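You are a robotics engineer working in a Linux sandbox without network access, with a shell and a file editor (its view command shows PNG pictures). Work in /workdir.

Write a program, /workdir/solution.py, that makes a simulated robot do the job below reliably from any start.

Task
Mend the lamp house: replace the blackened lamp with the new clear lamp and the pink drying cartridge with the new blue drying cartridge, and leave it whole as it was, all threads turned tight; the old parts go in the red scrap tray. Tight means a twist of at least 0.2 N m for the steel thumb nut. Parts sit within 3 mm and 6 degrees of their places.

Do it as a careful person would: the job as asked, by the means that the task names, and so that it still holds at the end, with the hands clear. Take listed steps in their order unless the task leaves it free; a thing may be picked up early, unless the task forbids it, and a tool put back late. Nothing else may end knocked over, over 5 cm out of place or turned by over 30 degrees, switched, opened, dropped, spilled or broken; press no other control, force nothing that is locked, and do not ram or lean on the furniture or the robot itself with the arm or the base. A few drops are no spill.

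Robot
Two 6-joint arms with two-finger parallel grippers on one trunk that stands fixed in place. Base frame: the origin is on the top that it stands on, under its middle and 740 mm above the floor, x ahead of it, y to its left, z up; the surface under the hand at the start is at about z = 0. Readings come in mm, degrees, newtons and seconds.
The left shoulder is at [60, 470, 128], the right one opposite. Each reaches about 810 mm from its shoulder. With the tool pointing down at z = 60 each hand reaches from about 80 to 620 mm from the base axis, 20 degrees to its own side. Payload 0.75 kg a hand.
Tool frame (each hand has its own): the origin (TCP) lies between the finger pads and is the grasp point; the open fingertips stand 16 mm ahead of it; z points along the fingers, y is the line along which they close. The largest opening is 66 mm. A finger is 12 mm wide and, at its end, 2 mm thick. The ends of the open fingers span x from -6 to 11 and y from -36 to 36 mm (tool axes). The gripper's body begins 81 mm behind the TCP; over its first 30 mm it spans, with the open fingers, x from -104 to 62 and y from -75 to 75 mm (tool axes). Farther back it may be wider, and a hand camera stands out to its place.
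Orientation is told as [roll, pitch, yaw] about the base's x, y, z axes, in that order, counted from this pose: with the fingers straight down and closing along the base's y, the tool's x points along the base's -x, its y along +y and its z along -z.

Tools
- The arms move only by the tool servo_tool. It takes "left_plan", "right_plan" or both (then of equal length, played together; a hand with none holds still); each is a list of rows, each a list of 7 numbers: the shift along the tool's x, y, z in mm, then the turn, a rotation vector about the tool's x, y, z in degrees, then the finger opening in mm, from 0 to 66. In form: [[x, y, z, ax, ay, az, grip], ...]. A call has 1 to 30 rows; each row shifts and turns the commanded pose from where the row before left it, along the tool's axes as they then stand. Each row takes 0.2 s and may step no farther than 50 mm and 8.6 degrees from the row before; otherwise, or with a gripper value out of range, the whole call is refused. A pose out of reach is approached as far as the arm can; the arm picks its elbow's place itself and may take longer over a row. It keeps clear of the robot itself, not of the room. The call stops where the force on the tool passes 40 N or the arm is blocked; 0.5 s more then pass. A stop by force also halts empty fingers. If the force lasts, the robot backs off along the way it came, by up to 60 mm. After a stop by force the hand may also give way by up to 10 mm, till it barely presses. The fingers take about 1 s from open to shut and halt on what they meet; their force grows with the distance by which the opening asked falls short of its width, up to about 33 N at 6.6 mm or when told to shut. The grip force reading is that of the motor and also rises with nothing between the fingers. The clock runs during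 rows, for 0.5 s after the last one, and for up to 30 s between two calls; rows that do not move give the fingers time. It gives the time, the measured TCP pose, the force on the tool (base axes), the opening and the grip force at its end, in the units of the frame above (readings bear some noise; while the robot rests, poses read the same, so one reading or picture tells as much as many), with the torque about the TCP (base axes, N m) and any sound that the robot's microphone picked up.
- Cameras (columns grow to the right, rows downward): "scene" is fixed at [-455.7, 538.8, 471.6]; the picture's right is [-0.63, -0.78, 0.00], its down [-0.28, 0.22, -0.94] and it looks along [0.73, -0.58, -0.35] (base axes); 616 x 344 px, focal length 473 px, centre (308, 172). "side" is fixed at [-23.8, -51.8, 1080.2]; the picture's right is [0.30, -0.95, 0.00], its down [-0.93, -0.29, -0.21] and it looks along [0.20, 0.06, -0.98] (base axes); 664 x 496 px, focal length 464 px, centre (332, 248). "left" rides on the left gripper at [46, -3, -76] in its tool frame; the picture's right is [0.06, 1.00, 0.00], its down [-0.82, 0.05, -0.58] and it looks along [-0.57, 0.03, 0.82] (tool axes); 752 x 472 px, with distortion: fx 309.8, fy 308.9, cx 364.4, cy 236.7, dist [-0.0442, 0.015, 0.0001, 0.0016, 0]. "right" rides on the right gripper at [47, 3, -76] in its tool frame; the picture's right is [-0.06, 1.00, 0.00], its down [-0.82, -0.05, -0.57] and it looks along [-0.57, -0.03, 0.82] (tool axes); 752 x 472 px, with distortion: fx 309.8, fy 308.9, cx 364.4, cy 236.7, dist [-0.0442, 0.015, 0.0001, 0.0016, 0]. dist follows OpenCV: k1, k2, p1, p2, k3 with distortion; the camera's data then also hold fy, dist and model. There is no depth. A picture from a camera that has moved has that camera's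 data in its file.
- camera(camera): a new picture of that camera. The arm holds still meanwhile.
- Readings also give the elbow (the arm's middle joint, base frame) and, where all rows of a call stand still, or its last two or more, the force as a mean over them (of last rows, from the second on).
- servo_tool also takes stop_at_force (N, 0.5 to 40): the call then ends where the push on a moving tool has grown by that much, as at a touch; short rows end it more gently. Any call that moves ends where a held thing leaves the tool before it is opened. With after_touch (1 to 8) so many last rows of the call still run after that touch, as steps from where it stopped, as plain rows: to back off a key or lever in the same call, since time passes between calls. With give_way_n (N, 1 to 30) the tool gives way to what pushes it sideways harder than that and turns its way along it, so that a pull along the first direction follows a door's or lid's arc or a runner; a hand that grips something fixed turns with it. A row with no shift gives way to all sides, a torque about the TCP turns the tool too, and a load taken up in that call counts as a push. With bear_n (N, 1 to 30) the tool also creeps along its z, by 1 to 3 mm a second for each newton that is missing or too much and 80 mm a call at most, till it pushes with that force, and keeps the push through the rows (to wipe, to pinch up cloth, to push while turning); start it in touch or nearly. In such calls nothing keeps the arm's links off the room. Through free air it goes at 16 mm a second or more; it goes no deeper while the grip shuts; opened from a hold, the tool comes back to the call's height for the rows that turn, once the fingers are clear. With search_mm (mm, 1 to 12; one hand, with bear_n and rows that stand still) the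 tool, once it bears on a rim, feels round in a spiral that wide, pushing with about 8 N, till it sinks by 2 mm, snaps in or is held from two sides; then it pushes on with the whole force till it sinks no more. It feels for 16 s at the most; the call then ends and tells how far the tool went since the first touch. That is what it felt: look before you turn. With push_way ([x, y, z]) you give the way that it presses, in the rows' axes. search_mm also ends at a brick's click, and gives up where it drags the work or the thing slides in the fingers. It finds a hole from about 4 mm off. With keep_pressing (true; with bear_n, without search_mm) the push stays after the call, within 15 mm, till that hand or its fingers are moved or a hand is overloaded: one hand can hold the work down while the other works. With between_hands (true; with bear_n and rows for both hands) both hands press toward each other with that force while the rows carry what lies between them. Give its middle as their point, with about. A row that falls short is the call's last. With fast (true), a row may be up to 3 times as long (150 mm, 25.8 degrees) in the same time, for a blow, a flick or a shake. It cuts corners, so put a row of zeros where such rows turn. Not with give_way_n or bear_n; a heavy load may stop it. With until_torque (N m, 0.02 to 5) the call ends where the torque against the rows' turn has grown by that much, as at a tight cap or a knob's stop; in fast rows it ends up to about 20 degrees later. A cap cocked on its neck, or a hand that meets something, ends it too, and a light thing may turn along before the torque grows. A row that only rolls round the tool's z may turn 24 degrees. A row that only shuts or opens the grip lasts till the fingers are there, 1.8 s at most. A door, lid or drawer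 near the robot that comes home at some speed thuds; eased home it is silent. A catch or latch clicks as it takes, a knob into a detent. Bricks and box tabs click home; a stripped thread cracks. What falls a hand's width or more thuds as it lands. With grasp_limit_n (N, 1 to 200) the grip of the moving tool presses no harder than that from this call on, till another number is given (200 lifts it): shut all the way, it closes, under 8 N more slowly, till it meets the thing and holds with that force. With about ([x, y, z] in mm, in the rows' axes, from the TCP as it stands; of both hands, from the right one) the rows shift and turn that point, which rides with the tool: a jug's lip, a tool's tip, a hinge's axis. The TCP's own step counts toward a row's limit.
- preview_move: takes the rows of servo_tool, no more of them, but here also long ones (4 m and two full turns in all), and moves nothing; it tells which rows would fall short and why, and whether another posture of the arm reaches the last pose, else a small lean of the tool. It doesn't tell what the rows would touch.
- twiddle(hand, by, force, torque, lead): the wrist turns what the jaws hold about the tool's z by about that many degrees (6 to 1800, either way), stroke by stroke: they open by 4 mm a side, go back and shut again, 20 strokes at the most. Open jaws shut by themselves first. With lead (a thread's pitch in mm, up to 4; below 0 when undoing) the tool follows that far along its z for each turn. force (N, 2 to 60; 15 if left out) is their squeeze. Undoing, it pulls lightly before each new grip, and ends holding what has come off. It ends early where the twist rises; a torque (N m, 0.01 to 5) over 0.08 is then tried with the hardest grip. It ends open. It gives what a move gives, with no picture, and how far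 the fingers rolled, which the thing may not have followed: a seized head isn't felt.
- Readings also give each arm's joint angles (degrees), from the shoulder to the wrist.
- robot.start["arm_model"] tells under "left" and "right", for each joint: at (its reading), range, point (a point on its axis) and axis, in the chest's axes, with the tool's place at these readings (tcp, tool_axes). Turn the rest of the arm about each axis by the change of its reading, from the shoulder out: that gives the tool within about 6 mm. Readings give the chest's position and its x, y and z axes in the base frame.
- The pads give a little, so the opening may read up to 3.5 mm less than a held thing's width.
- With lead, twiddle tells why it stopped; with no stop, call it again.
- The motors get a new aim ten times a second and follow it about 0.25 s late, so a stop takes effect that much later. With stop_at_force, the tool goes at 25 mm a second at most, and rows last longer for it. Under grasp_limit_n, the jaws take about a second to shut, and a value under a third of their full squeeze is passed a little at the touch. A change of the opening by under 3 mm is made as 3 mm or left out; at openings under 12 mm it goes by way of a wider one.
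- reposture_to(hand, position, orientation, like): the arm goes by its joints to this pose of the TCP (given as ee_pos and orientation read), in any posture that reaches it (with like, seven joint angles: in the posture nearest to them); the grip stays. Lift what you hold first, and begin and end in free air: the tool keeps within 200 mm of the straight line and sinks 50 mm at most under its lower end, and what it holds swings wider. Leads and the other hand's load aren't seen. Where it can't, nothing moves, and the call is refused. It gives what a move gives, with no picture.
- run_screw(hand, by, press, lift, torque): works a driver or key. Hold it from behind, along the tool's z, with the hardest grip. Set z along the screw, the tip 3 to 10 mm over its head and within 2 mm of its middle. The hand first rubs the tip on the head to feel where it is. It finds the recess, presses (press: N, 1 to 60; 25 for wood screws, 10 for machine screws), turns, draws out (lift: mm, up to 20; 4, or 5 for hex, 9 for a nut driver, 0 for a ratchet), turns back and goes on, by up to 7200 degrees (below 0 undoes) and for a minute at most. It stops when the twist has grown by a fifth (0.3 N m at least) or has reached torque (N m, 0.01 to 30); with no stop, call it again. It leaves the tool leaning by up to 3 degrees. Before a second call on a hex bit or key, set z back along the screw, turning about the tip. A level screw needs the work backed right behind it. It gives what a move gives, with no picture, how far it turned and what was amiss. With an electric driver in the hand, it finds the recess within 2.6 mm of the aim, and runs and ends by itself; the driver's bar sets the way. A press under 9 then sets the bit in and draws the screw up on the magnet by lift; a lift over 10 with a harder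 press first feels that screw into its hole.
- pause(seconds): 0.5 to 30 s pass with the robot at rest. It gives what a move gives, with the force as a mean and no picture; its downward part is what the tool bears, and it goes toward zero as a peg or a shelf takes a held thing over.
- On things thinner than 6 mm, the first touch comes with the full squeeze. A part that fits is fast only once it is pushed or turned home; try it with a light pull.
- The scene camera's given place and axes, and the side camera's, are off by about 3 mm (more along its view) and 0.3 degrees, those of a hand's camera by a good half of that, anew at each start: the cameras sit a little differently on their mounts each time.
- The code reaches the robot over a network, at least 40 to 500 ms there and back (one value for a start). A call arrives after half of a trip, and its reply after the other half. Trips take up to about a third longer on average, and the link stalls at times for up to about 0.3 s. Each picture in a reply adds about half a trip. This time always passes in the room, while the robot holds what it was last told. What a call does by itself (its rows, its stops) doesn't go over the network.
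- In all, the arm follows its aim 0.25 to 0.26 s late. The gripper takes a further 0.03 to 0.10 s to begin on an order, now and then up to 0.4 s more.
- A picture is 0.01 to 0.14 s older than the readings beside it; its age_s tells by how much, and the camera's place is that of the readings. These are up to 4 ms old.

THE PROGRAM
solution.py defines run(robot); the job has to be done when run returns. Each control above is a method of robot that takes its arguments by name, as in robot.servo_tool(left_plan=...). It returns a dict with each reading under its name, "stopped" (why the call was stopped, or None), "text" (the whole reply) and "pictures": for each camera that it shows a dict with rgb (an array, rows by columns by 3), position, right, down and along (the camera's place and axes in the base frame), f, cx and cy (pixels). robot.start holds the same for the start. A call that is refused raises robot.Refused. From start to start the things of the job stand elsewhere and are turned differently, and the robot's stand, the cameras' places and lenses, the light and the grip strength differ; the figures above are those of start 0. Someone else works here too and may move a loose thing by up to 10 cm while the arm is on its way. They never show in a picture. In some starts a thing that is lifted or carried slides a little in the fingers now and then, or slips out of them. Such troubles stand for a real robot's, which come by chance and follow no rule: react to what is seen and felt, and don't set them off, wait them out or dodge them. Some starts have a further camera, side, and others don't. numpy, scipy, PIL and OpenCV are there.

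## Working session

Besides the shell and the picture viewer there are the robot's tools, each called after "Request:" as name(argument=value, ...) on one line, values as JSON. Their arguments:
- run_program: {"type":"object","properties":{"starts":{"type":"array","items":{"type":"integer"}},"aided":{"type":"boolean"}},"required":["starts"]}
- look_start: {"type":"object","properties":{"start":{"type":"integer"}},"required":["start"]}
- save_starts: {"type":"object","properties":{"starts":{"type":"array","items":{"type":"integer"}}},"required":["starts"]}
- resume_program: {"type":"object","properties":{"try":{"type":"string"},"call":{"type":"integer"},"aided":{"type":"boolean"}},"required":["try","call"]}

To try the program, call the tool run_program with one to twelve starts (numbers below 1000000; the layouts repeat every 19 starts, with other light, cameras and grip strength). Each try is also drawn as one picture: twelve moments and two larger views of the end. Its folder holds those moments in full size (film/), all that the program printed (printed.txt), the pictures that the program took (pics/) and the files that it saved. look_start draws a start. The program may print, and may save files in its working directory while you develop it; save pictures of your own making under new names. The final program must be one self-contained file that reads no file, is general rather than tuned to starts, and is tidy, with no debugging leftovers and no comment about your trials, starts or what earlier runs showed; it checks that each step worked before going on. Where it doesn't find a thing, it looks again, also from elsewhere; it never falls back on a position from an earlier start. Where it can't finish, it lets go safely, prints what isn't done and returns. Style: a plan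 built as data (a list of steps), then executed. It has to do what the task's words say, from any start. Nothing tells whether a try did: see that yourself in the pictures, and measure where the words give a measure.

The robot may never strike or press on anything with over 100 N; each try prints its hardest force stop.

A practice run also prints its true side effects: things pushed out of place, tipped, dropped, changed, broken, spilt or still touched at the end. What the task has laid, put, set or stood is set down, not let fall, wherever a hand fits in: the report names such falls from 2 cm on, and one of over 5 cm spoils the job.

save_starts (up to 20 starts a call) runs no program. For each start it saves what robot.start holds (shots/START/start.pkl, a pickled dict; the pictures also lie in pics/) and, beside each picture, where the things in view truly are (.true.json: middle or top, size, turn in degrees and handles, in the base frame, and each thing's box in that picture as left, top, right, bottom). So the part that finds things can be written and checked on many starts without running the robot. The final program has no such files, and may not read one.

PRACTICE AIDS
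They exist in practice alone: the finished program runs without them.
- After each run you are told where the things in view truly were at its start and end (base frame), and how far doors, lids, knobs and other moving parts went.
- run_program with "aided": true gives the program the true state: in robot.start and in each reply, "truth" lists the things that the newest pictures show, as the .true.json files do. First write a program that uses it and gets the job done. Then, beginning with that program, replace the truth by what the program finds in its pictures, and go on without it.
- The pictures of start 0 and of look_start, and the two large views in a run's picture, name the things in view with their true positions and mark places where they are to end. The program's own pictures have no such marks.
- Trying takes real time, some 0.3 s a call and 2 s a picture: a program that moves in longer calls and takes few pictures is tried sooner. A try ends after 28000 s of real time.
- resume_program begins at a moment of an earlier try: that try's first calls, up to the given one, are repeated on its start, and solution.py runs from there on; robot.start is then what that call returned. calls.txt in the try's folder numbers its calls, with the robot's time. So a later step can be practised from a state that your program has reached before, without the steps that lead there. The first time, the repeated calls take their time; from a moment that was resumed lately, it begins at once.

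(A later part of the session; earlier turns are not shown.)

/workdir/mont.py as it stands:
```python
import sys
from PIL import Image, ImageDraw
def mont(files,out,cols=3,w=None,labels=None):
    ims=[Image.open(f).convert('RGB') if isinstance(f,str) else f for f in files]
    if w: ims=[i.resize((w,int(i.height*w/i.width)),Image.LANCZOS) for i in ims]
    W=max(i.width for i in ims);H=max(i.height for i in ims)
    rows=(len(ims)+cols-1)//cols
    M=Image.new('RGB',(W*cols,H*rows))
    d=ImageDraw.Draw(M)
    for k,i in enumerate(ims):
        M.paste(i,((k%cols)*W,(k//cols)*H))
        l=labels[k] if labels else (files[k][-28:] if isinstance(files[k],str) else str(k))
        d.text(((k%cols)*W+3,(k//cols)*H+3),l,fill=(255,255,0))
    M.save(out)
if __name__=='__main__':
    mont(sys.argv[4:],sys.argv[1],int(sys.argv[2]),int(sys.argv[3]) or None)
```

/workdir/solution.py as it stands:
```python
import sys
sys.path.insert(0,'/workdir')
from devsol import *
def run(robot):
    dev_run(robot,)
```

View /workdir/v/a.png

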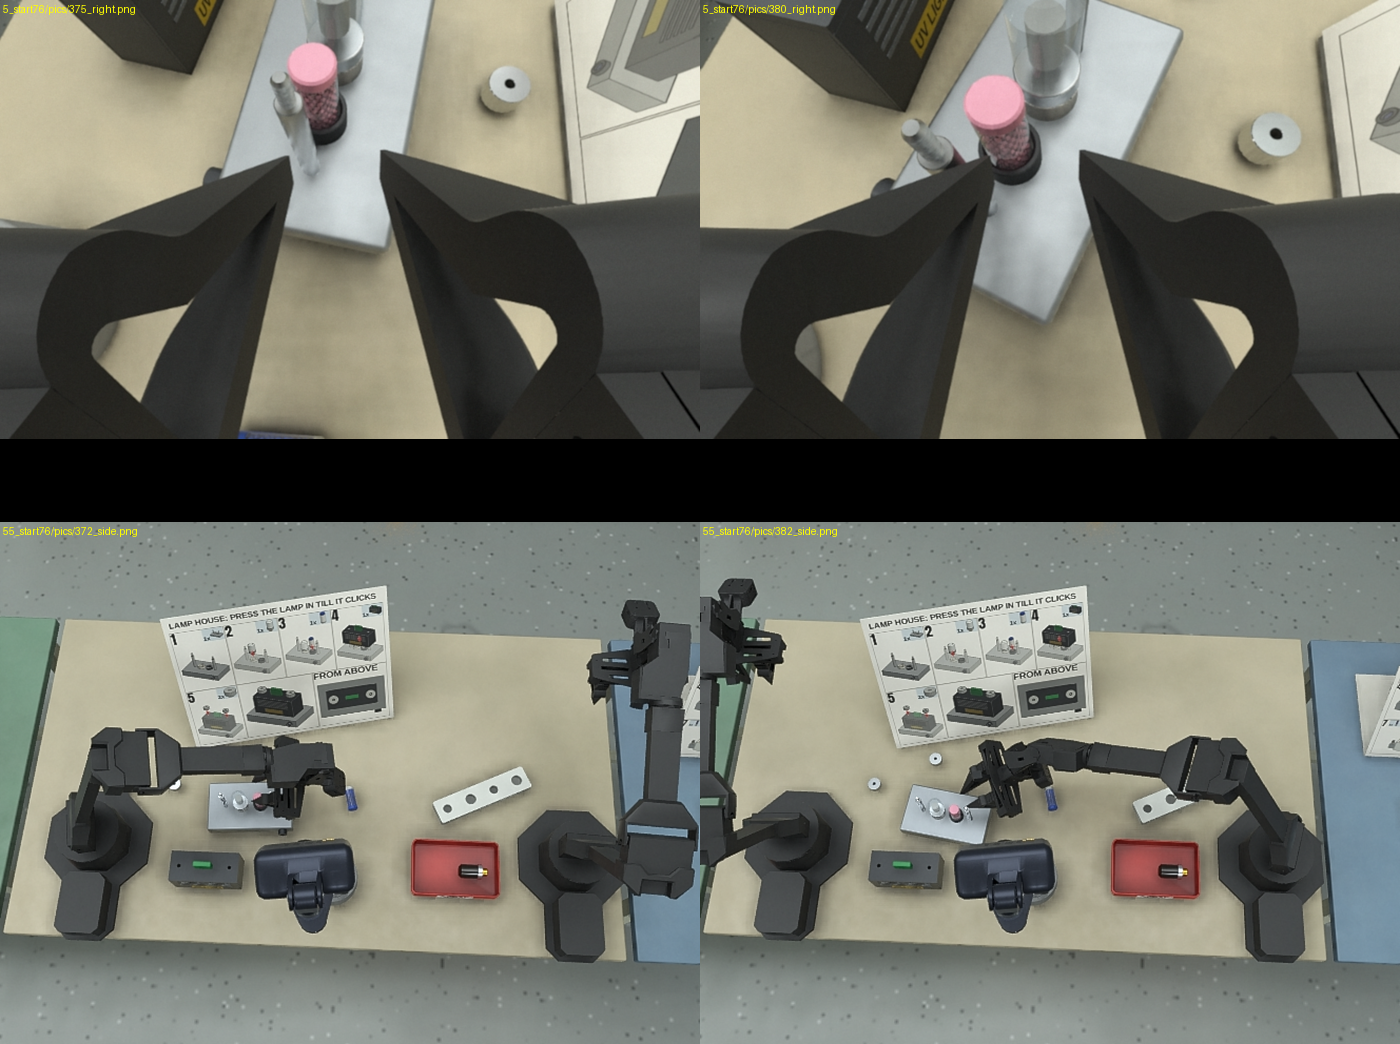

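```bash
cd /workdir && cat runs/055_*/log.txt | grep " short " | tr -d '[]' | awk '{f=sqrt($4*$4+$5*$5+$6*$6); if($3>12.5) printf "%.0f/%.0f ", $3,f}'; echo; grep "refit thumb nut" runs/055_start71/log.txt | head -16 | cut -c1-140 | tr -s ' '; echo; grep "\[464|504\]" runs/055_start74/log.txt | head -8 | cut -c1-150| tr -s ' '; grep -B8 "\[464|504\]" runs/055_start74/log.txt | head -8 | cut -c1-150| tr -s ' '; echo;  grep -B3 "\[573|618\]" runs/055_start82/log.txt | head -10 | cut -c1-150| tr -s ' '; python3 mont.py v/a.png 2 0 runs/055_start74/pics/504_*.png runs/055_start82/pics/618_*.png
```

```text
13/7 13/3 13/13 15/6 14/13 14/9 22/16 21/10 14/13 15/5 25/26 14/5 14/10 16/2 13/3 
[135|160] refit thumb nut fit 0.78/119 [-0.2 -1.5 -1.9] [ 0. -0.1 0. ] @[-31. 120.8 -1.9] T:err[-3.9 -2.2 -2.4] tilt 0.1/0
[135|160] refit thumb nut fit 0.55/111 [-0.1 -1.6 -1.5] [-0. -0.2 -0. ] @[-31.2 120.6 18.5] T:err[-4.2 -2.4 1. ] tilt 179.8/0
[139|164] refit thumb nut fit 0.74/26 [-1.3 -0.2 -0.1] [ 0.1 -0.1 -0. ] @[-30.2 121.8 -0.1] T:err[-3.2 -1.2 -0.6] tilt 0.1/0
[139|164] refit thumb nut fit 0.76/26 [-0.2 -0.8 -0.1] [-0.1 -0. -0. ] @[-31.7 121.2 17.1] T:err[-4.7 -1.8 -0.4] tilt 179.9/0
[213|244] refit thumb nut fit 0.79/121 [-0.8 0.5 -0. ] [ 0. -0.1 0. ] @[-31. 270.3 -0. ] T:err[-2. -2.7 -0.5] tilt 0.1/0
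[213|244] refit thumb nut fit 0.54/110 [ 0.5 0.5 -3.5] [-0. -0.2 -0. ] @[-30.8 270.1 20.5] T:err[-1.8 -2.9 3. ] tilt 179.8/0
[217|248] refit thumb nut fit 0.00/0 [0. 0. 0.] [0. 0. 0.] @[-30.9 120.8 0. ] T:err[-3.9 -2.2 -0.5] tilt 0.0/0
[217|248] refit thumb nut fit 0.00/0 [0. 0. 0.] [0. 0. 0.] @[-30.9 120.8 17. ] T:err[-3.9 -2.2 -0.5] tilt 180.0/0
[217|248] refit thumb nut fit 0.00/0 [0. 0. 0.] [0. 0. 0.] @[-31. 270.3 0. ] T:err[-2. -2.7 -0.5] tilt 0.0/0
[217|248] refit thumb nut fit 0.00/0 [0. 0. 0.] [0. 0. 0.] @[-31. 270.3 17. ] T:err[-2. -2.7 -0.5] tilt 180.0/0
[244|276] refit thumb nut fit 0.91/150 [-0.9 0.8 -0.5] [-0.1 -0.2 -0. ] @[-29.7 120.9 -0.5] T:err[-2.7 -2.1 -1. ] tilt 0.2/0
[244|276] refit thumb nut fit 0.69/142 [-0.8 -0.2 -2. ] [ 0.2 -0.3 -0. ] @[-31.7 120.4 19. ] T:err[-4.7 -2.7 1.5] tilt 179.6/0
[244|276] refit thumb nut fit 0.95/161 [-0.1 0.5 -1.3] [-0.1 0.1 0. ] @[-30.7 270.7 -1.3] T:err[-1.7 -2.3 -1.8] tilt 0.2/0
[244|276] refit thumb nut fit 0.70/140 [ 2. -0.6 -1.2] [ 0.1 0.3 -0. ] @[-32.6 271.8 18.2] T:err[-3.6 -1.2 0.7] tilt 179.7/0
[325|360] refit thumb nut fit 0.76/142 [ 0.1 -2.4 -0.2] [-0.2 -0.2 -0. ] @[-31.4 122.5 -0.2] T:err[-4.4 -0.5 -0.7] tilt 0.3/0
[325|360] refit thumb nut fit 0.75/144 [-0.4 -2.5 -4.2] [ 0.2 0. -0. ] @[-31.7 122.3 21.2] T:err[-4.7 -0.6 3.7] tilt 179.8/0

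[464|504] refit thumb nut fit 0.00/0 [0. 0. 0.] [0. 0. 0.] @[ 30.1 209.6 0. ] T:err[-48.9 -65.4 -0.5] tilt 0.0/0
[464|504] refit thumb nut fit 0.00/0 [0. 0. 0.] [0. 0. 0.] @[ 30.1 209.6 17. ] T:err[-48.9 -65.4 -0.5] tilt 180.0/0
[464|504] refit thumb nut fit 0.00/0 [0. 0. 0.] [0. 0. 0.] @[ 30.1 209.6 0. ] T:err[-48.9 -65.4 -0.5] tilt 0.0/0
[464|504] refit thumb nut fit 0.05/11 [-49.1 0.9 -0.1] [-0. 0. 0.] @[ 30.9 160.5 17.1] T:err[ 3.9 41.5 -0.4] tilt 180.0/0
[464|504] search thumb nut 0 [ 23.1 105.1 36. ] 0.34
[464|504] search thumb nut 1 [-108.2 190.3 223.1] 0.45
[464|504] refit thumb nut fit 0.17/20 [ 0.9 5.1 10. ] [ 3.9 0. -0. ] @[-112.8 193. 13.6] T:err[-145.6 67.8 4.6] tilt 90.0/0
[464|504] search thumb nut 2 [ 23. 104.3 351.5] 0.31
[452|483] work 2 11.49 p[144.9 52. 123.8] w9.4 F[-0.7 -0.8 1.1] M[0.1, 0.08, -0.01] 
[453|483] work 2 10.68 p[144.8 51.8 123. ] w9.4 F[-0.4 -0.2 2.1] M[0.16, 0.05, 0.03] 
[454|483] work 4 6.07 p[144.7 52.3 118.4] w9.4 F[ 1.2 -0.5 2.7] M[0.1, -0.06, 0.01] 
[455|483] work 4 4.08 p[144.9 52.1 116.4] w9.4 F[ 0.8 -2.4 9.5] M[0.34, -0.06, 0.0] 
[456|483] work 4 4.08 p[144.9 52.1 116.4] w9.4 F[ 1. -3.4 10.8] M[0.4, -0.07, 0.01] 
[460|500] refit lamp house fit 0.92/253 [ 0.6 0.2 -0.3] [-0.5 0. 0.1] @[144.5 54.1 -0.3]
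[460|500] STEP 14 put on and tighten a thumb nut cpu 123 wall 1182
[462|502] plan thumb nut left g0 c0.0->[157. 100. 96.]H 0.53

[567|610] stroke 1.70 6.12 p[116. -35.8 119. ] w24.4 F[-0.5 -0.5 0.4] M[-0.03, -0.06, -0.29] 
[569|610] STEP 15 put on and tighten a thumb nut cpu 122 wall 1424
[571|616] plan thumb nut right g0 c0.0->[137. 56. 97.]H 0.68
[573|618] refit thumb nut fit 0.00/0 [-0. 0. -0.] [-0. -0. -0.] @[ -89.6 -359.2 -0. ] T:err[-77.6 -53.2 -0.5] tilt 0.0/0
[573|618] refit thumb nut fit 0.00/0 [0. 0. 0.] [-0. 0. -0.] @[ -89.6 -359.2 17. ] T:err[-77.6 -53.2 -0.5] tilt 180.0/0
[573|618] refit thumb nut fit 0.35/17 [42.1 25.6 0.1] [0. 0. 0.] @[-132.9 -335.6 0.1] T:err[-120.9 -29.6 -0.4] tilt 0.0/0
[573|618] refit thumb nut fit 0.19/15 [-38.6 22.4 -0.2] [ 0. -0. -0.] @[-128.4 -337. 17.2] T:err[-116.4 -31. -0.3] tilt 180.0/0
[573|618] search thumb nut 0 [ -14.8 -300.2 201.7] 0.76
[573|618] refit thumb nut fit 0.92/146 [ 5.3 3.3 -1.1] [-0.1 0.1 -0. ] @[ -18.5 -305.2 -1.1] T:err[-6.5 0.8 -1.6] tilt 0.2/0
[573|618] refit thumb nut fit 0.59/123 [-5. 2.9 -2.7] [ 0. 0.1 -0. ] @[ -18.3 -304.7 19.7] T:err[-6.3 1.3 2.2] tilt 179.9/0
```

View /workdir/v/a.png

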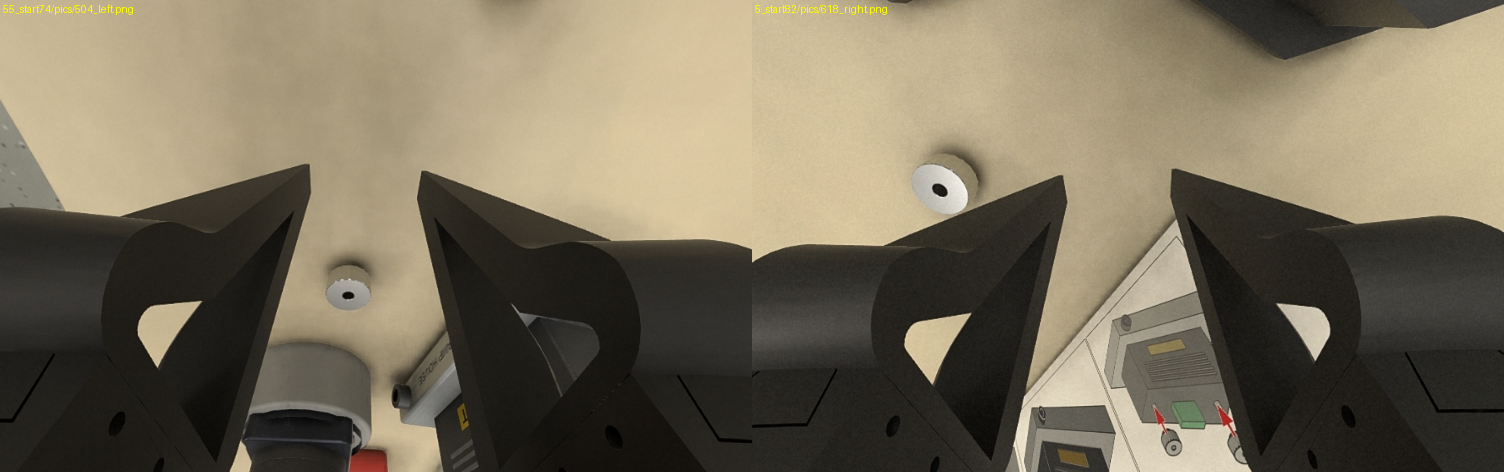

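```bash
cd /workdir && ls && wc -l src/* && cat build.py
```

```text
__pycache__
all13.sh
all3.sh
build.py
dev.py
devlog.py
devsol.py
ed.py
exp.py
hc.py
lampset.py
lg.sh
mont.py
nl.sh
ov.py
pics
runs
shots
solution.py
src
st.py
start0
state_open15.pkl
state_spares15.pkl
t1.py
t10.py
t11.py
t12.py
t13.py
t14.py
t2.py
t3.py
t4.py
t5.py
t6.py
t7.py
t8.py
t9.py
v
wc.py
    76 src/a_geom.py
   458 src/b_vision.py
   275 src/c_kin.py
   235 src/d_things.py
   372 src/e_room.py
   231 src/f_eyes.py
   530 src/g_job.py
  2177 total
import glob,sys,re
src=''.join(open(f).read() for f in sorted(glob.glob('/workdir/src/*.py')))
open('/workdir/devsol.py','w').write(src+open('/workdir/devlog.py').read())
if len(sys.argv)>1 and sys.argv[1]=='final':
    open('/workdir/solution.py','w').write(''.join(l for l in src.splitlines(True) if not l.lstrip().startswith('log(')))
elif len(sys.argv)>1:
    open('/workdir/solution.py','w').write("import sys\nsys.path.insert(0,'/workdir')\nfrom devsol import *\ndef run(robot):\n    dev_run(robot,%s)\n"%sys.argv[1])
```

```bash
cd /workdir && cat src/a_geom.py src/b_vision.py
```

```text
from functools import cached_property, lru_cache
from itertools import product

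import cv2
import numpy as np
from scipy.optimize import least_squares
from scipy.spatial import ConvexHull
from scipy.spatial.transform import Rotation

DOWN = np.diag([-1.0, 1.0, -1.0])
X, Y, Z = np.eye(3)


def unit(v):
    v = np.asarray(v, float)
    return v / (np.linalg.norm(v, axis=-1, keepdims=True) + 1e-12)


def turn(vector):
    """Rotation matrix of a rotation vector in degrees."""
    return cv2.Rodrigues(np.radians(np.asarray(vector, float)))[0]


def turn_of(R):
    return Rotation.from_matrix(R).as_rotvec(degrees=True)


def pose(p=(0, 0, 0), R=np.eye(3)):
    T = np.eye(4)
    T[:3, :3], T[:3, 3] = R, p
    return T


def flat(x, y, yaw=0.0, z=0.0):
    return pose((x, y, z), turn(Z * yaw))


def inv(T):
    return pose(-T[:3, :3].T @ T[:3, 3], T[:3, :3].T)


def carry(T, points):
    return np.asarray(points, float) @ T[:3, :3].T + T[:3, 3]


def shifted(T, by):
    return pose(T[:3, 3] + np.asarray(by, float), T[:3, :3])


def heading(v):
    return float(np.degrees(np.arctan2(v[1], v[0])))


def angle_between(a, b):
    return float(np.degrees(np.arccos(np.clip(unit(a) @ unit(b), -1, 1))))


def swing(a, b):
    """The least rotation that takes the direction a to b."""
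    return turn(unit(np.cross(a, b)) * angle_between(a, b))


def gap(A, B):
    """Distance in mm and angle in degrees between two poses."""
    return (float(np.linalg.norm(A[:3, 3] - B[:3, 3])),
            float(np.linalg.norm(turn_of(A[:3, :3].T @ B[:3, :3]))))


def between(A, B, t):
    R = A[:3, :3] @ turn(t * turn_of(A[:3, :3].T @ B[:3, :3]))
    return pose(A[:3, 3] + t * (B[:3, 3] - A[:3, 3]), R)


def squared(R):
    u, _, v = np.linalg.svd(R)
    return u @ v


# ------------------------------------------------------------------ pictures and edge models

# The ways in which the colour may change across an edge, from outside to inside, as weights on red, green, blue.
LIGHT, DARK, COOL = (0.33, 0.34, 0.33), (-0.33, -0.34, -0.33), (-1.6, 0.0, 1.6)
TONES = {"light": [LIGHT], "dark": [DARK], "green": [(-1.0, 1.5, -0.5)], "cool": [COOL], "blue": [(-1.0, -0.3, 1.0)],
         "red": [(1.0, -1.0, -0.3)], "pink": [(1.0, -1.0, -0.3), (-0.7, 0.3, 0.9)], "brass": [(1.0, 0.3, -1.3)],
         "any": [LIGHT, DARK], "steel": [LIGHT, COOL], "neutral": [LIGHT, DARK, COOL]}
TONE_NAMES = list(TONES)
TONE_WEIGHTS = np.array([(ways * 3)[:3] for ways in TONES.values()], np.float32)
FAR = 90.0

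# Bounds on the logarithms of red over green, blue over red, and green, less those of the table.
COLOURS = {"table": ((-0.06, -0.08, -0.75), (0.06, 0.065, 0.3)), "pale": ((-0.14, 0.075, -0.35), (0.03, 0.34, 2)),
           "white": ((-0.14, 0.09, 0.08), (0.03, 0.34, 2)), "grey": ((-0.14, 0.06, -0.75), (0.04, 0.34, 0.7)),
           "dark": ((-0.2, -0.05, -9), (0.2, 0.42, -0.5)), "blue": ((-0.6, 0.38, -9), (0.0, 9, 1)),
           "green": ((-9, -9, -9), (-0.3, 0.75, 1)), "red": ((0.45, -9, -9), (9, -0.25, 1)),
           "dim": ((-0.14, 0.075, -9), (0.03, 0.4, -0.05)),
           "brass": ((0.03, -9, -1.2), (0.45, -0.17, 1)), "pink": ((0.12, -0.35, -1), (0.5, 0.12, 1))}


class View:
    """A picture with its lens and its camera's pose."""

    def __init__(self, picture):
        self.rgb = np.ascontiguousarray(picture["rgb"][..., :3])
        self.h, self.w = self.rgb.shape[:2]
        self.f = np.array([picture["f"], picture.get("fy") or picture["f"]], float)
        self.c = np.array([picture["cx"], picture["cy"]], float) - 0.5
        dist = picture.get("dist")
        self.dist = np.zeros(5) if dist is None else np.asarray(dist, float)
        axes = np.array([picture["right"], picture["down"], picture["along"]], float).T
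        self.T = pose(picture["position"], squared(axes))
        self.smooth = cv2.GaussianBlur(self.rgb.astype(np.float32), (0, 0), 0.7)
        self.hidden = np.zeros((self.h, self.w), np.uint8)
        self.blockers = []

    @property
    def eye(self):
        return self.T[:3, 3]

    def project(self, points):
        q = (np.asarray(points, float) - self.eye) @ self.T[:3, :3]
        depth = np.maximum(q[..., 2], 1e-3)
        x, y = np.clip(q[..., 0] / depth, -3, 3), np.clip(q[..., 1] / depth, -3, 3)
        k1, k2, p1, p2, k3 = self.dist
        r2 = x * x + y * y
        radial = 1 + r2 * (k1 + r2 * (k2 + r2 * k3))
        bent = np.stack([x * radial + 2 * p1 * x * y + p2 * (r2 + 2 * x * x),
                         y * radial + p1 * (r2 + 2 * y * y) + 2 * p2 * x * y], -1)
        return bent * self.f + self.c

    def rays(self, pixels):
        K = np.array([[self.f[0], 0, self.c[0]], [0, self.f[1], self.c[1]], [0, 0, 1]])
        xy = cv2.undistortPoints(np.asarray(pixels, float).reshape(-1, 1, 2), K, self.dist)[:, 0]
        return unit(np.c_[xy, np.ones(len(xy))] @ self.T[:3, :3].T)

    def on_level(self, pixels, z):
        rays = self.rays(pixels)
        return self.eye + rays * ((z - self.eye[2]) / np.minimum(rays[:, 2], -1e-3))[:, None]

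    def shows(self, pixels, margin=2):
        u, v = pixels[..., 0], pixels[..., 1]
        inside = (u >= margin) & (v >= margin) & (u < self.w - 1 - margin) & (v < self.h - 1 - margin)
        col, row = np.clip(u, 0, self.w - 1).astype(int), np.clip(v, 0, self.h - 1).astype(int)
        return inside & (self.hidden[row, col] == 0)

    def sees(self, points):
        """Which points are in the picture, with none of the known bodies in front of them."""
        seen = self.shows(self.project(points))
        for shape, T in self.blockers:
            if seen.any():
                back = inv(T)
                seen[seen] = ~shape.covers(carry(back, points[seen]), carry(back, self.eye))
        return seen

    def colours(self, pixels):
        pixels = np.asarray(pixels, np.float32)
        grid = pixels.reshape(-1, pixels.shape[-2], 2) if pixels.ndim > 2 else pixels[None]
        found = cv2.remap(self.smooth, grid[..., 0], grid[..., 1], cv2.INTER_LINEAR,
                          borderMode=cv2.BORDER_REPLICATE)
        return found.reshape(pixels.shape[:-1] + (3,))

    def has(self, colour, points, careful, unknown):
        """How well the picture shows a colour at some points; unknown where it does not show them."""
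        at = self.project(points)
        col, row = np.moveaxis(np.clip(np.round(at), 0, (self.w - 1, self.h - 1)).astype(int), -1, 0)
        return np.where(self.sees(points) if careful else self.shows(at), self.classes[colour][row, col].astype(float), unknown)

    def outline(self, points):
        """Mask of the convex outline of some points."""
        mask = np.zeros((self.h, self.w), np.uint8)
        hull = cv2.convexHull(np.round(self.project(points)).astype(np.int32))
        return cv2.fillConvexPoly(mask, hull, 1)

    def hide(self, points, grow=3):
        self.hidden |= cv2.dilate(self.outline(points), np.ones((2 * grow + 1,) * 2, np.uint8))

    @cached_property
    def classes(self):
        """For each named colour, how well each pixel has it, judged against the colour of the table."""
        r, g, b = np.log(self.smooth + 4).transpose(2, 0, 1)
        tint = np.stack([r - g, b - r, g], -1)
        pixels = np.mgrid[0:self.w:7, 0:self.h:7].reshape(2, -1).T
        near = (np.abs(self.on_level(pixels, 0)[:, :2]) < 550).all(1)
        u, w, light = (some := tint[pixels[:, 1], pixels[:, 0]]).T
        some = some[near & (np.abs(u) < 0.2) & (w > -0.38) & (light > 4.5)]
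        if len(some):
            alike = (np.abs(some[::6, None] - some) < (0.02, 0.03, 0.12)).all(-1).sum(1)
            tint = tint - some[::6][np.argmax(alike * np.exp(-some[::6, 1] / 0.08))]
        maps = {name: np.clip((np.minimum(tint - low, high - tint) / (0.04, 0.04, 0.15)).min(-1) + 0.5, 0, 1)
                .astype(np.float16) for name, (low, high) in COLOURS.items()}
        return dict(maps, ground=np.maximum(maps["table"], maps["red"]))


class Shape:
    """The edges of a thing in its own frame, and the solids that may hide them."""

    KINDS = ("fixed", "rims", "rods", "boxes", "blocks", "drums", "glasses")

    def __init__(self, step=2.5):
        self.step = step
        for name in self.KINDS:
            setattr(self, name, [])

    def __add__(self, other):
        both = Shape(self.step)
        for name in self.KINDS:
            setattr(both, name, getattr(self, name) + getattr(other, name))
        return both

    def moved(self, by):
        x, y, z = by = np.asarray(by, float)
        new = Shape(self.step)
        new.fixed = [rows + np.r_[by, np.zeros(7)] for rows in self.fixed]
        new.rims = [(centre + by, *rest) for centre, *rest in self.rims]
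        for name in ("rods", "drums", "glasses"):
            setattr(new, name, [(a + x, b + y, c + z, d + z, *rest) for a, b, c, d, *rest in getattr(self, name)])
        for name in ("boxes", "blocks"):
            setattr(new, name, [(low + by, high + by, *rest) for low, high, *rest in getattr(self, name)])
        return new

    def distance(self, points):
        """How far points are from the solids, up to FAR; below 0 inside."""
        drums = self.drums + self.glasses
        bounds = np.array(self.blocks + [((x - r, y - r, z0), (x + r, y + r, z1)) for x, y, z0, z1, r in drums])
        near = ((points > bounds.min((0, 1)) - FAR) & (points < bounds.max((0, 1)) + FAR)).all(-1)
        p, result = points[near], np.full(points.shape[:-1], FAR)
        parts = [np.abs(p - (low + high) / 2) - (high - low) / 2 for low, high in self.blocks]
        parts += [np.c_[np.hypot(p[:, 0] - x, p[:, 1] - y) - r, np.abs(p[:, 2] - (z0 + z1) / 2) - (z1 - z0) / 2]
                  for x, y, z0, z1, r in drums]
        result[near] = np.min([np.linalg.norm(np.maximum(d, 0), axis=1) + np.minimum(d.max(1), 0) for d in parts], 0)
        return np.minimum(result, FAR)

    def _rows(self, points, along, out, tone):
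        points = np.asarray(points, float)
        fill = np.ones((len(points), 1))
        return np.c_[points, fill * along, fill * out, fill * TONE_NAMES.index(tone)]

    def _line(self, a, b, out, tone):
        a, b = np.asarray(a, float), np.asarray(b, float)
        n = max(2, int(np.linalg.norm(b - a) / self.step))
        return self._rows(a + np.outer((np.arange(n) + 0.5) / n, b - a), unit(b - a), np.asarray(out, float), tone)

    def line(self, a, b, out, tone):
        self.fixed.append(self._line(a, b, out, tone))
        return self

    def _spokes(self, radius):
        n = max(14, int(2 * np.pi * radius / self.step * 1.5))
        t = np.arange(n) * 2 * np.pi / n
        return np.c_[np.cos(t), np.sin(t), 0 * t]

    def ring(self, x, y, z, radius, tone):
        """The border of a level disc."""
        out = self._spokes(radius)
        self.fixed.append(self._rows((x, y, z) + radius * out, np.cross(Z, out), out, tone))
        return self

    def rim(self, x, y, z, radius, way, tone, band=False):
        """The outline of a cylinder's upper (way 1) or lower (-1) end; with band, a line round its flank."""
        self.rims.append((np.array([x, y, z], float), radius, way, tone, band))
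        return self

    def rod(self, x, y, z0, z1, radius, tone=None, clear=False):
        """An upright cylinder; with a tone, its two flanks are edges; a clear one hides nothing."""
        if tone:
            self.rods.append((x, y, z0, z1, radius, tone))
        (self.glasses if clear else self.drums).append((x, y, z0, z1, radius))
        return self

    def box(self, low, high, tone=None, fillet=0.0, solid=True):
        """A box; with a tone, its silhouette is an edge."""
        low, high = np.asarray(low, float), np.asarray(high, float)
        if tone:
            self.boxes.append((low, high, tone, fillet))
        if solid:
            self.blocks.append((low + 0.6 * fillet, high - 0.6 * fillet))
        return self

    def _silhouettes(self, eye):
        for centre, radius, way, tone, band in self.rims:
            spokes = self._spokes(radius)
            points = centre + radius * spokes
            sight = unit(eye - points)
            flank, end = (sight * spokes).sum(1), sight[:, 2] * way
            keep = flank > 0.15 if band else flank * end < 0
            out = Z * way + spokes * (0 if band else 1)
            yield self._rows(points[keep], np.cross(Z, spokes[keep]), out[keep], tone)
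        for x, y, z0, z1, radius, tone in self.rods:
            away = np.array([eye[0] - x, eye[1] - y, 0.0])
            distance = np.linalg.norm(away)
            if distance > 1.2 * radius:
                for side in (-1, 1):
                    out = turn(Z * side * np.degrees(np.arccos(radius / distance))) @ away / distance
                    yield self._line((x, y, z0) + radius * out, (x, y, z1) + radius * out, out, tone)
        for low, high, tone, fillet in self.boxes:
            middle, half = (low + high) / 2, (high - low) / 2
            for i, j, k in ((0, 1, 2), (1, 2, 0), (2, 0, 1)):
                for a, b in ((1, 1), (1, -1), (-1, 1), (-1, -1)):
                    na, nb, along = np.eye(3)[j] * a, np.eye(3)[k] * b, np.eye(3)[i]
                    centre = middle + na * (half[j] - fillet) + nb * (half[k] - fillet)
                    da, db = (eye - centre) @ na - fillet, (eye - centre) @ nb - fillet
                    if da * db < 0:
                        out = unit(na * abs(db) + nb * abs(da))
                        reach = along * (half[i] - fillet - 1)
                        yield self._line(centre + fillet * out - reach, centre + fillet * out + reach, out, tone)

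    def covers(self, points, eye):
        way = eye - points
        start = points + unit(way) * 1.2
        way = np.where(np.abs(way) < 1e-6, 1e-6, way)
        covered = np.zeros(len(points), bool)
        for low, high in self.blocks:
            a, b = (low + 0.25 - start) / way, (high - 0.25 - start) / way
            covered |= np.maximum(np.minimum(a, b).max(1), 0) < np.minimum(np.maximum(a, b).min(1), 1)
        for x, y, z0, z1, radius in self.drums:
            off = start[:, :2] - (x, y)
            a, b = (way[:, :2] ** 2).sum(1), (off * way[:, :2]).sum(1)
            root = np.sqrt(np.maximum(b * b - a * ((off ** 2).sum(1) - (radius - 0.25) ** 2), 0))
            s, t = (z0 + 0.25 - start[:, 2]) / way[:, 2], (z1 - 0.25 - start[:, 2]) / way[:, 2]
            enter = np.maximum(np.maximum((-b - root) / a, np.minimum(s, t)), 0)
            covered |= enter < np.minimum(np.minimum((-b + root) / a, np.maximum(s, t)), 1)
        return covered

    def edges(self, view, T):
        """Edge points that the view should show: own coordinates, pixels, outward normals, tones."""
        eye = carry(inv(T), view.eye)
        rows = np.vstack(self.fixed + list(self._silhouettes(eye)) + [np.zeros((0, 10))])
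        rows = rows[~self.covers(rows[:, :3], eye)]
        at = view.project(carry(T, rows[:, :3]))
        along = view.project(carry(T, rows[:, :3] + 0.2 * rows[:, 3:6])) - at
        out = view.project(carry(T, rows[:, :3] + 0.2 * rows[:, 6:9])) - at
        normal = unit(along) @ [[0, 1], [-1, 0]]
        normal *= np.where((normal * out).sum(1) < 0, -1, 1)[:, None]
        keep = view.sees(carry(T, rows[:, :3])) & (np.linalg.norm(rows[:, :3] - eye, axis=1) > 40)
        return rows[keep, :3], at[keep], normal[keep], rows[keep, 9].astype(int)


def edge_strength(view, at, normal, tones, offsets):
    """Contrast of the expected kind, at offsets along each edge's normal."""
    spots = at[:, None] + normal[:, None] * np.asarray(offsets, float)[None, :, None]
    inner, outer = view.colours(spots - normal[:, None]), view.colours(spots + normal[:, None])
    return np.einsum("nkc,nwc->nkw", inner - outer, TONE_WEIGHTS[tones]).max(2) * view.shows(spots, 1)


def nearest_edges(view, at, normal, tones, reach):
    """Offset along the normal to the best edge in reach, and that edge's strength."""
    offsets = np.arange(-reach - 0.5, reach + 0.75, 0.5)
    strength = edge_strength(view, at, normal, tones, offsets)
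    left, mid, right = strength[:, :-2], strength[:, 1:-1], strength[:, 2:]
    peaks = np.where((mid >= left) & (mid > right), np.maximum(mid, 0), 0)
    best = np.argmax(np.sqrt(peaks) * np.exp(-0.5 * (offsets[1:-1] / reach) ** 2), 1)
    each = np.arange(len(at))
    a, b, c = left[each, best], mid[each, best], right[each, best]
    fine = np.clip(0.25 * (a - c) / np.minimum(a - 2 * b + c, -1e-6), -0.25, 0.25)
    return offsets[1:-1][best] + fine, peaks[each, best]


def nudged(T, step):
    return T @ pose(step[:3], turn(step[3:]))


class Fit:
    """A pose, the share of its edges that the pictures bear out, their number, and how far it is from the guess."""

    def __init__(self, T, share=0.0, count=0, doubt=None, surprise=0.0):
        self.T, self.share, self.count, self.doubt, self.surprise = T, share, count, doubt, surprise


def fit_shape(views, shape, guess, sigma, reaches=(6, 4, 3, 2, 2), start=None):
    """Pull a shape onto the pictures' edges; sigma is the doubt about the guess in its own axes."""
    T = guess if start is None else start
    prior = np.diag(1 / np.square(np.asarray(sigma, float)))
    fit = Fit(T)
    for reach in reaches:
        found = []
        for view in views:
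            points, at, normal, tones = shape.edges(view, T)
            if len(points):
                offset, strength = nearest_edges(view, at, normal, tones, reach)
                found.append((view, points, at + normal * offset[:, None], normal, strength))
        if not found:
            return Fit(T)
        strength = np.concatenate([f[4] for f in found])
        trust = np.clip((strength - 4) / 16, 0, 1)

        def misses(S):
            return np.concatenate([((v.project(carry(S, p)) - goal) * n).sum(1) for v, p, goal, n, _ in found])

        miss = misses(T)
        slopes = np.stack([(misses(nudged(T, 0.01 * e)) - miss) / 0.01 for e in np.eye(6)], 1)
        off = inv(guess) @ T
        off = np.r_[off[:3, 3], turn_of(off[:3, :3])]
        step = np.zeros(6)
        for scale in reach * np.array([0.8, 0.5, 0.35, 0.3]):
            weight = trust / (1 + ((miss + slopes @ step) / scale) ** 2) ** 2 / (0.8 * reach)
            normal_matrix = slopes.T @ (slopes * weight[:, None]) + prior
            step = -np.linalg.solve(normal_matrix, slopes.T @ (weight * miss) + prior @ off)
        T = nudged(T, step)
        good = (np.abs(miss + slopes @ step) < 1.2) & (strength > 7)
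        fit = Fit(T, float(good.mean()), int(good.sum()), np.linalg.inv(normal_matrix), (off + step) @ prior @ (off + step))
    return fit


def best_shifts(view, shape, T, reach, count=3):
    """The shifts in the picture, up to reach pixels, under which the shape's edges match best."""
    points, at, normal, tones = shape.edges(view, T)
    size = 2 * reach + 1
    score = np.zeros((size, size), np.float32)
    soft = cv2.GaussianBlur(view.smooth, (0, 0), 1.2)
    slopes = [np.pad(cv2.Sobel(soft, cv2.CV_32F, *d) * (view.hidden == 0)[..., None] / 4, [(reach,) * 2] * 2 + [(0, 0)])
              for d in ((1, 0), (0, 1))]
    for (u, v), n, tone in zip(np.round(at).astype(int), normal.astype(np.float32), tones):
        du, dv = (s[v:v + size, u:u + size] @ TONE_WEIGHTS[tone, :len(TONES[TONE_NAMES[tone]])].T for s in slopes)
        score += np.clip((-(du * n[0] + dv * n[1]) - np.abs(du * n[1] - dv * n[0])).max(2), 0, 14)
    shifts = []
    for _ in range(count):
        v, u = np.unravel_index(np.argmax(score), score.shape)
        shifts.append(np.array([u - reach, v - reach], float))
        cv2.circle(score, (int(u), int(v)), 6, -1, -1)
    return carry(T, points.mean(0) if len(points) else np.zeros(3)), shifts


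def best_fit(view, shape, guess, sigma, starts):
    fits = [fit_shape([view], shape, guess, sigma, (9, 7, 5, 4, 3, 2, 2), start) for start in starts]
    return max(fits, key=lambda fit: fit.count * fit.share / (1 + fit.surprise / 40))


def seek_shape(view, shape, guess, sigma, reach, level=False):
    """Fit a shape that may lie up to reach pixels from where it is expected."""
    middle, shifts = best_shifts(view, shape, guess, reach)
    at = view.project(middle)
    slopes = (view.project(middle + np.array([X, Y])) - at).T
    starts = [guess]
    for shift in shifts:
        if level:
            starts.append(shifted(guess, np.r_[np.linalg.solve(slopes.T @ slopes + 0.1 * np.eye(2), slopes.T @ shift), 0]))
        else:
            starts.append(pose(view.eye, swing(*view.rays([at, at + shift]))) @ pose(-view.eye) @ guess)
    return best_fit(view, shape, guess, sigma, starts)


class Patches:
    """Coloured spots on a thing and on the table round it, for finding it anywhere in a picture."""

    UNKNOWN = 0.4

    def __init__(self):
        self.groups = {}

    def add(self, group, points, normals):
        """A group is named by its colour, and by a further word if that colour has several."""
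        rows = np.c_[points, np.broadcast_to(unit(normals), np.shape(points))]
        self.groups[group] = np.vstack([self.groups.get(group, np.zeros((0, 6))), rows])
        return self

    def face(self, group, xs, ys, zs, normal):
        return self.add(group, np.array(list(product(xs, ys, zs)), float), normal)

    def barrel(self, group, radius, zs):
        for angle in range(0, 360, 45):
            out = turn(Z * angle)[0]
            self.add(group, [0.8 * radius * out + Z * z for z in zs], out)
        return self

    def disc(self, group, radius, z, way=1, x=0.0):
        return self.add(group, [(x, 0, z) + radius * turn(Z * angle)[0] for angle in range(0, 360, 72)], Z * way)

    def resting(self, rest):
        new = Patches()
        for group, rows in self.groups.items():
            new.add(group, carry(rest, rows[:, :3]), rows[:, 3:] @ rest[:3, :3].T)
        return new

    def surround(self, group, outline, margin):
        """Add spots of the ground round an outline."""
        low, high = outline.min(0), outline.max(0)
        xs, ys = (np.linspace(low[i], high[i], 7)[1::2] for i in (0, 1))
        for way, edge in ((-1, low - margin), (1, high + margin)):
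            self.face(group, xs, edge[1:2], [0], Y * way * high[2] + Z * margin)
            self.face(group, edge[:1], ys, [0], X * way * high[2] + Z * margin)
        return self

    def evidence(self, view, places, careful):
        """How strongly a picture speaks for the thing being at each of the places (x, y, yaw)."""
        cos, sin = np.cos(np.radians(places[:, 2:])), np.sin(np.radians(places[:, 2:]))

        def turned(v):
            return np.stack([cos * v[:, 0] - sin * v[:, 1], sin * v[:, 0] + cos * v[:, 1], 0 * cos + v[:, 2]], -1)

        total = np.zeros(len(places))
        for group, rows in self.groups.items():
            points = turned(rows[:, :3]) + places[:, None] * (1, 1, 0)
            facing = np.clip((turned(rows[:, 3:]) * unit(view.eye - points)).sum(-1) - 0.1, 0, 0.4)
            match = view.has(group.split()[0], points, careful, self.UNKNOWN)
            mean = ((match * facing).sum(1) + 0.02 * self.UNKNOWN) / (facing.sum(1) + 0.02)
            total += np.log((mean + 0.06) / (self.UNKNOWN + 0.06))
        return total / len(self.groups)

    def seeds(self, views, cell, yaws):
        """The places (x, y, yaw) that put a spot of the first group where the views mostly show its colour."""
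        group, rows = next(iter(self.groups.items()))
        colour, seeds = group.split()[0], []
        for anchor in rows[np.linspace(0, len(rows) - 1, 3).astype(int), :3]:
            spots = [np.zeros((0, 3))]
            for view in views:
                pixels = np.argwhere((view.classes[colour] > 0.5) & (view.hidden == 0))[:, ::-1]
                if len(pixels):
                    some = view.on_level(pixels[::1 + len(pixels) // 8000], anchor[2])
                    some = np.unique(np.round(some / (cell, cell, 0.1)), axis=0) * (cell, cell, 0.1)
                    spots.append(some[view.sees(some) & (np.abs(some) < 800).all(1)])
            spots = np.unique(np.vstack(spots), axis=0)
            if len(views) > 2:
                votes = sum(view.has(colour, spots, True, 0.25) - 0.25 for view in views)
                spots = spots[np.argsort(-votes)[:2000]]
            seeds += [(spots - turn(Z * yaw) @ anchor) * (1, 1, 0) + Z * yaw for yaw in yaws]
        return np.unique(np.round(np.vstack(seeds) / (cell, cell, 1)), axis=0) * (cell, cell, 1)

    def search(self, views, cell, yaws, allowed):
        """The best place (x, y, yaw) and the evidence for it."""
        def rate(places, careful):
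            return sum(np.maximum(self.evidence(view, places, careful), -0.25) for view in views)

        seeds = self.seeds(views, cell, yaws)
        seeds = seeds[allowed(seeds[:, :2])]
        if not len(seeds):
            return None, 0.0
        scores = np.concatenate([rate(chunk, False) for chunk in np.array_split(seeds, 1 + len(seeds) // 4000)])
        places = seeds[np.argsort(-scores)[:300]]
        random, spread = np.random.default_rng(0), np.array([cell, cell, yaws[1] - yaws[0]]) * 0.6
        for shrink in (1.0, 0.7, 0.45, 0.25):
            places = places[np.argsort(-rate(places, True))[:10]]
            places = np.vstack([places, (places + random.normal(size=(24, 1, 3)) * spread * shrink).reshape(-1, 3)])
            places = places[allowed(places[:, :2])]
        scores = rate(places, True)
        return places[scores > scores.max() - 0.02][0], float(scores.max())
```

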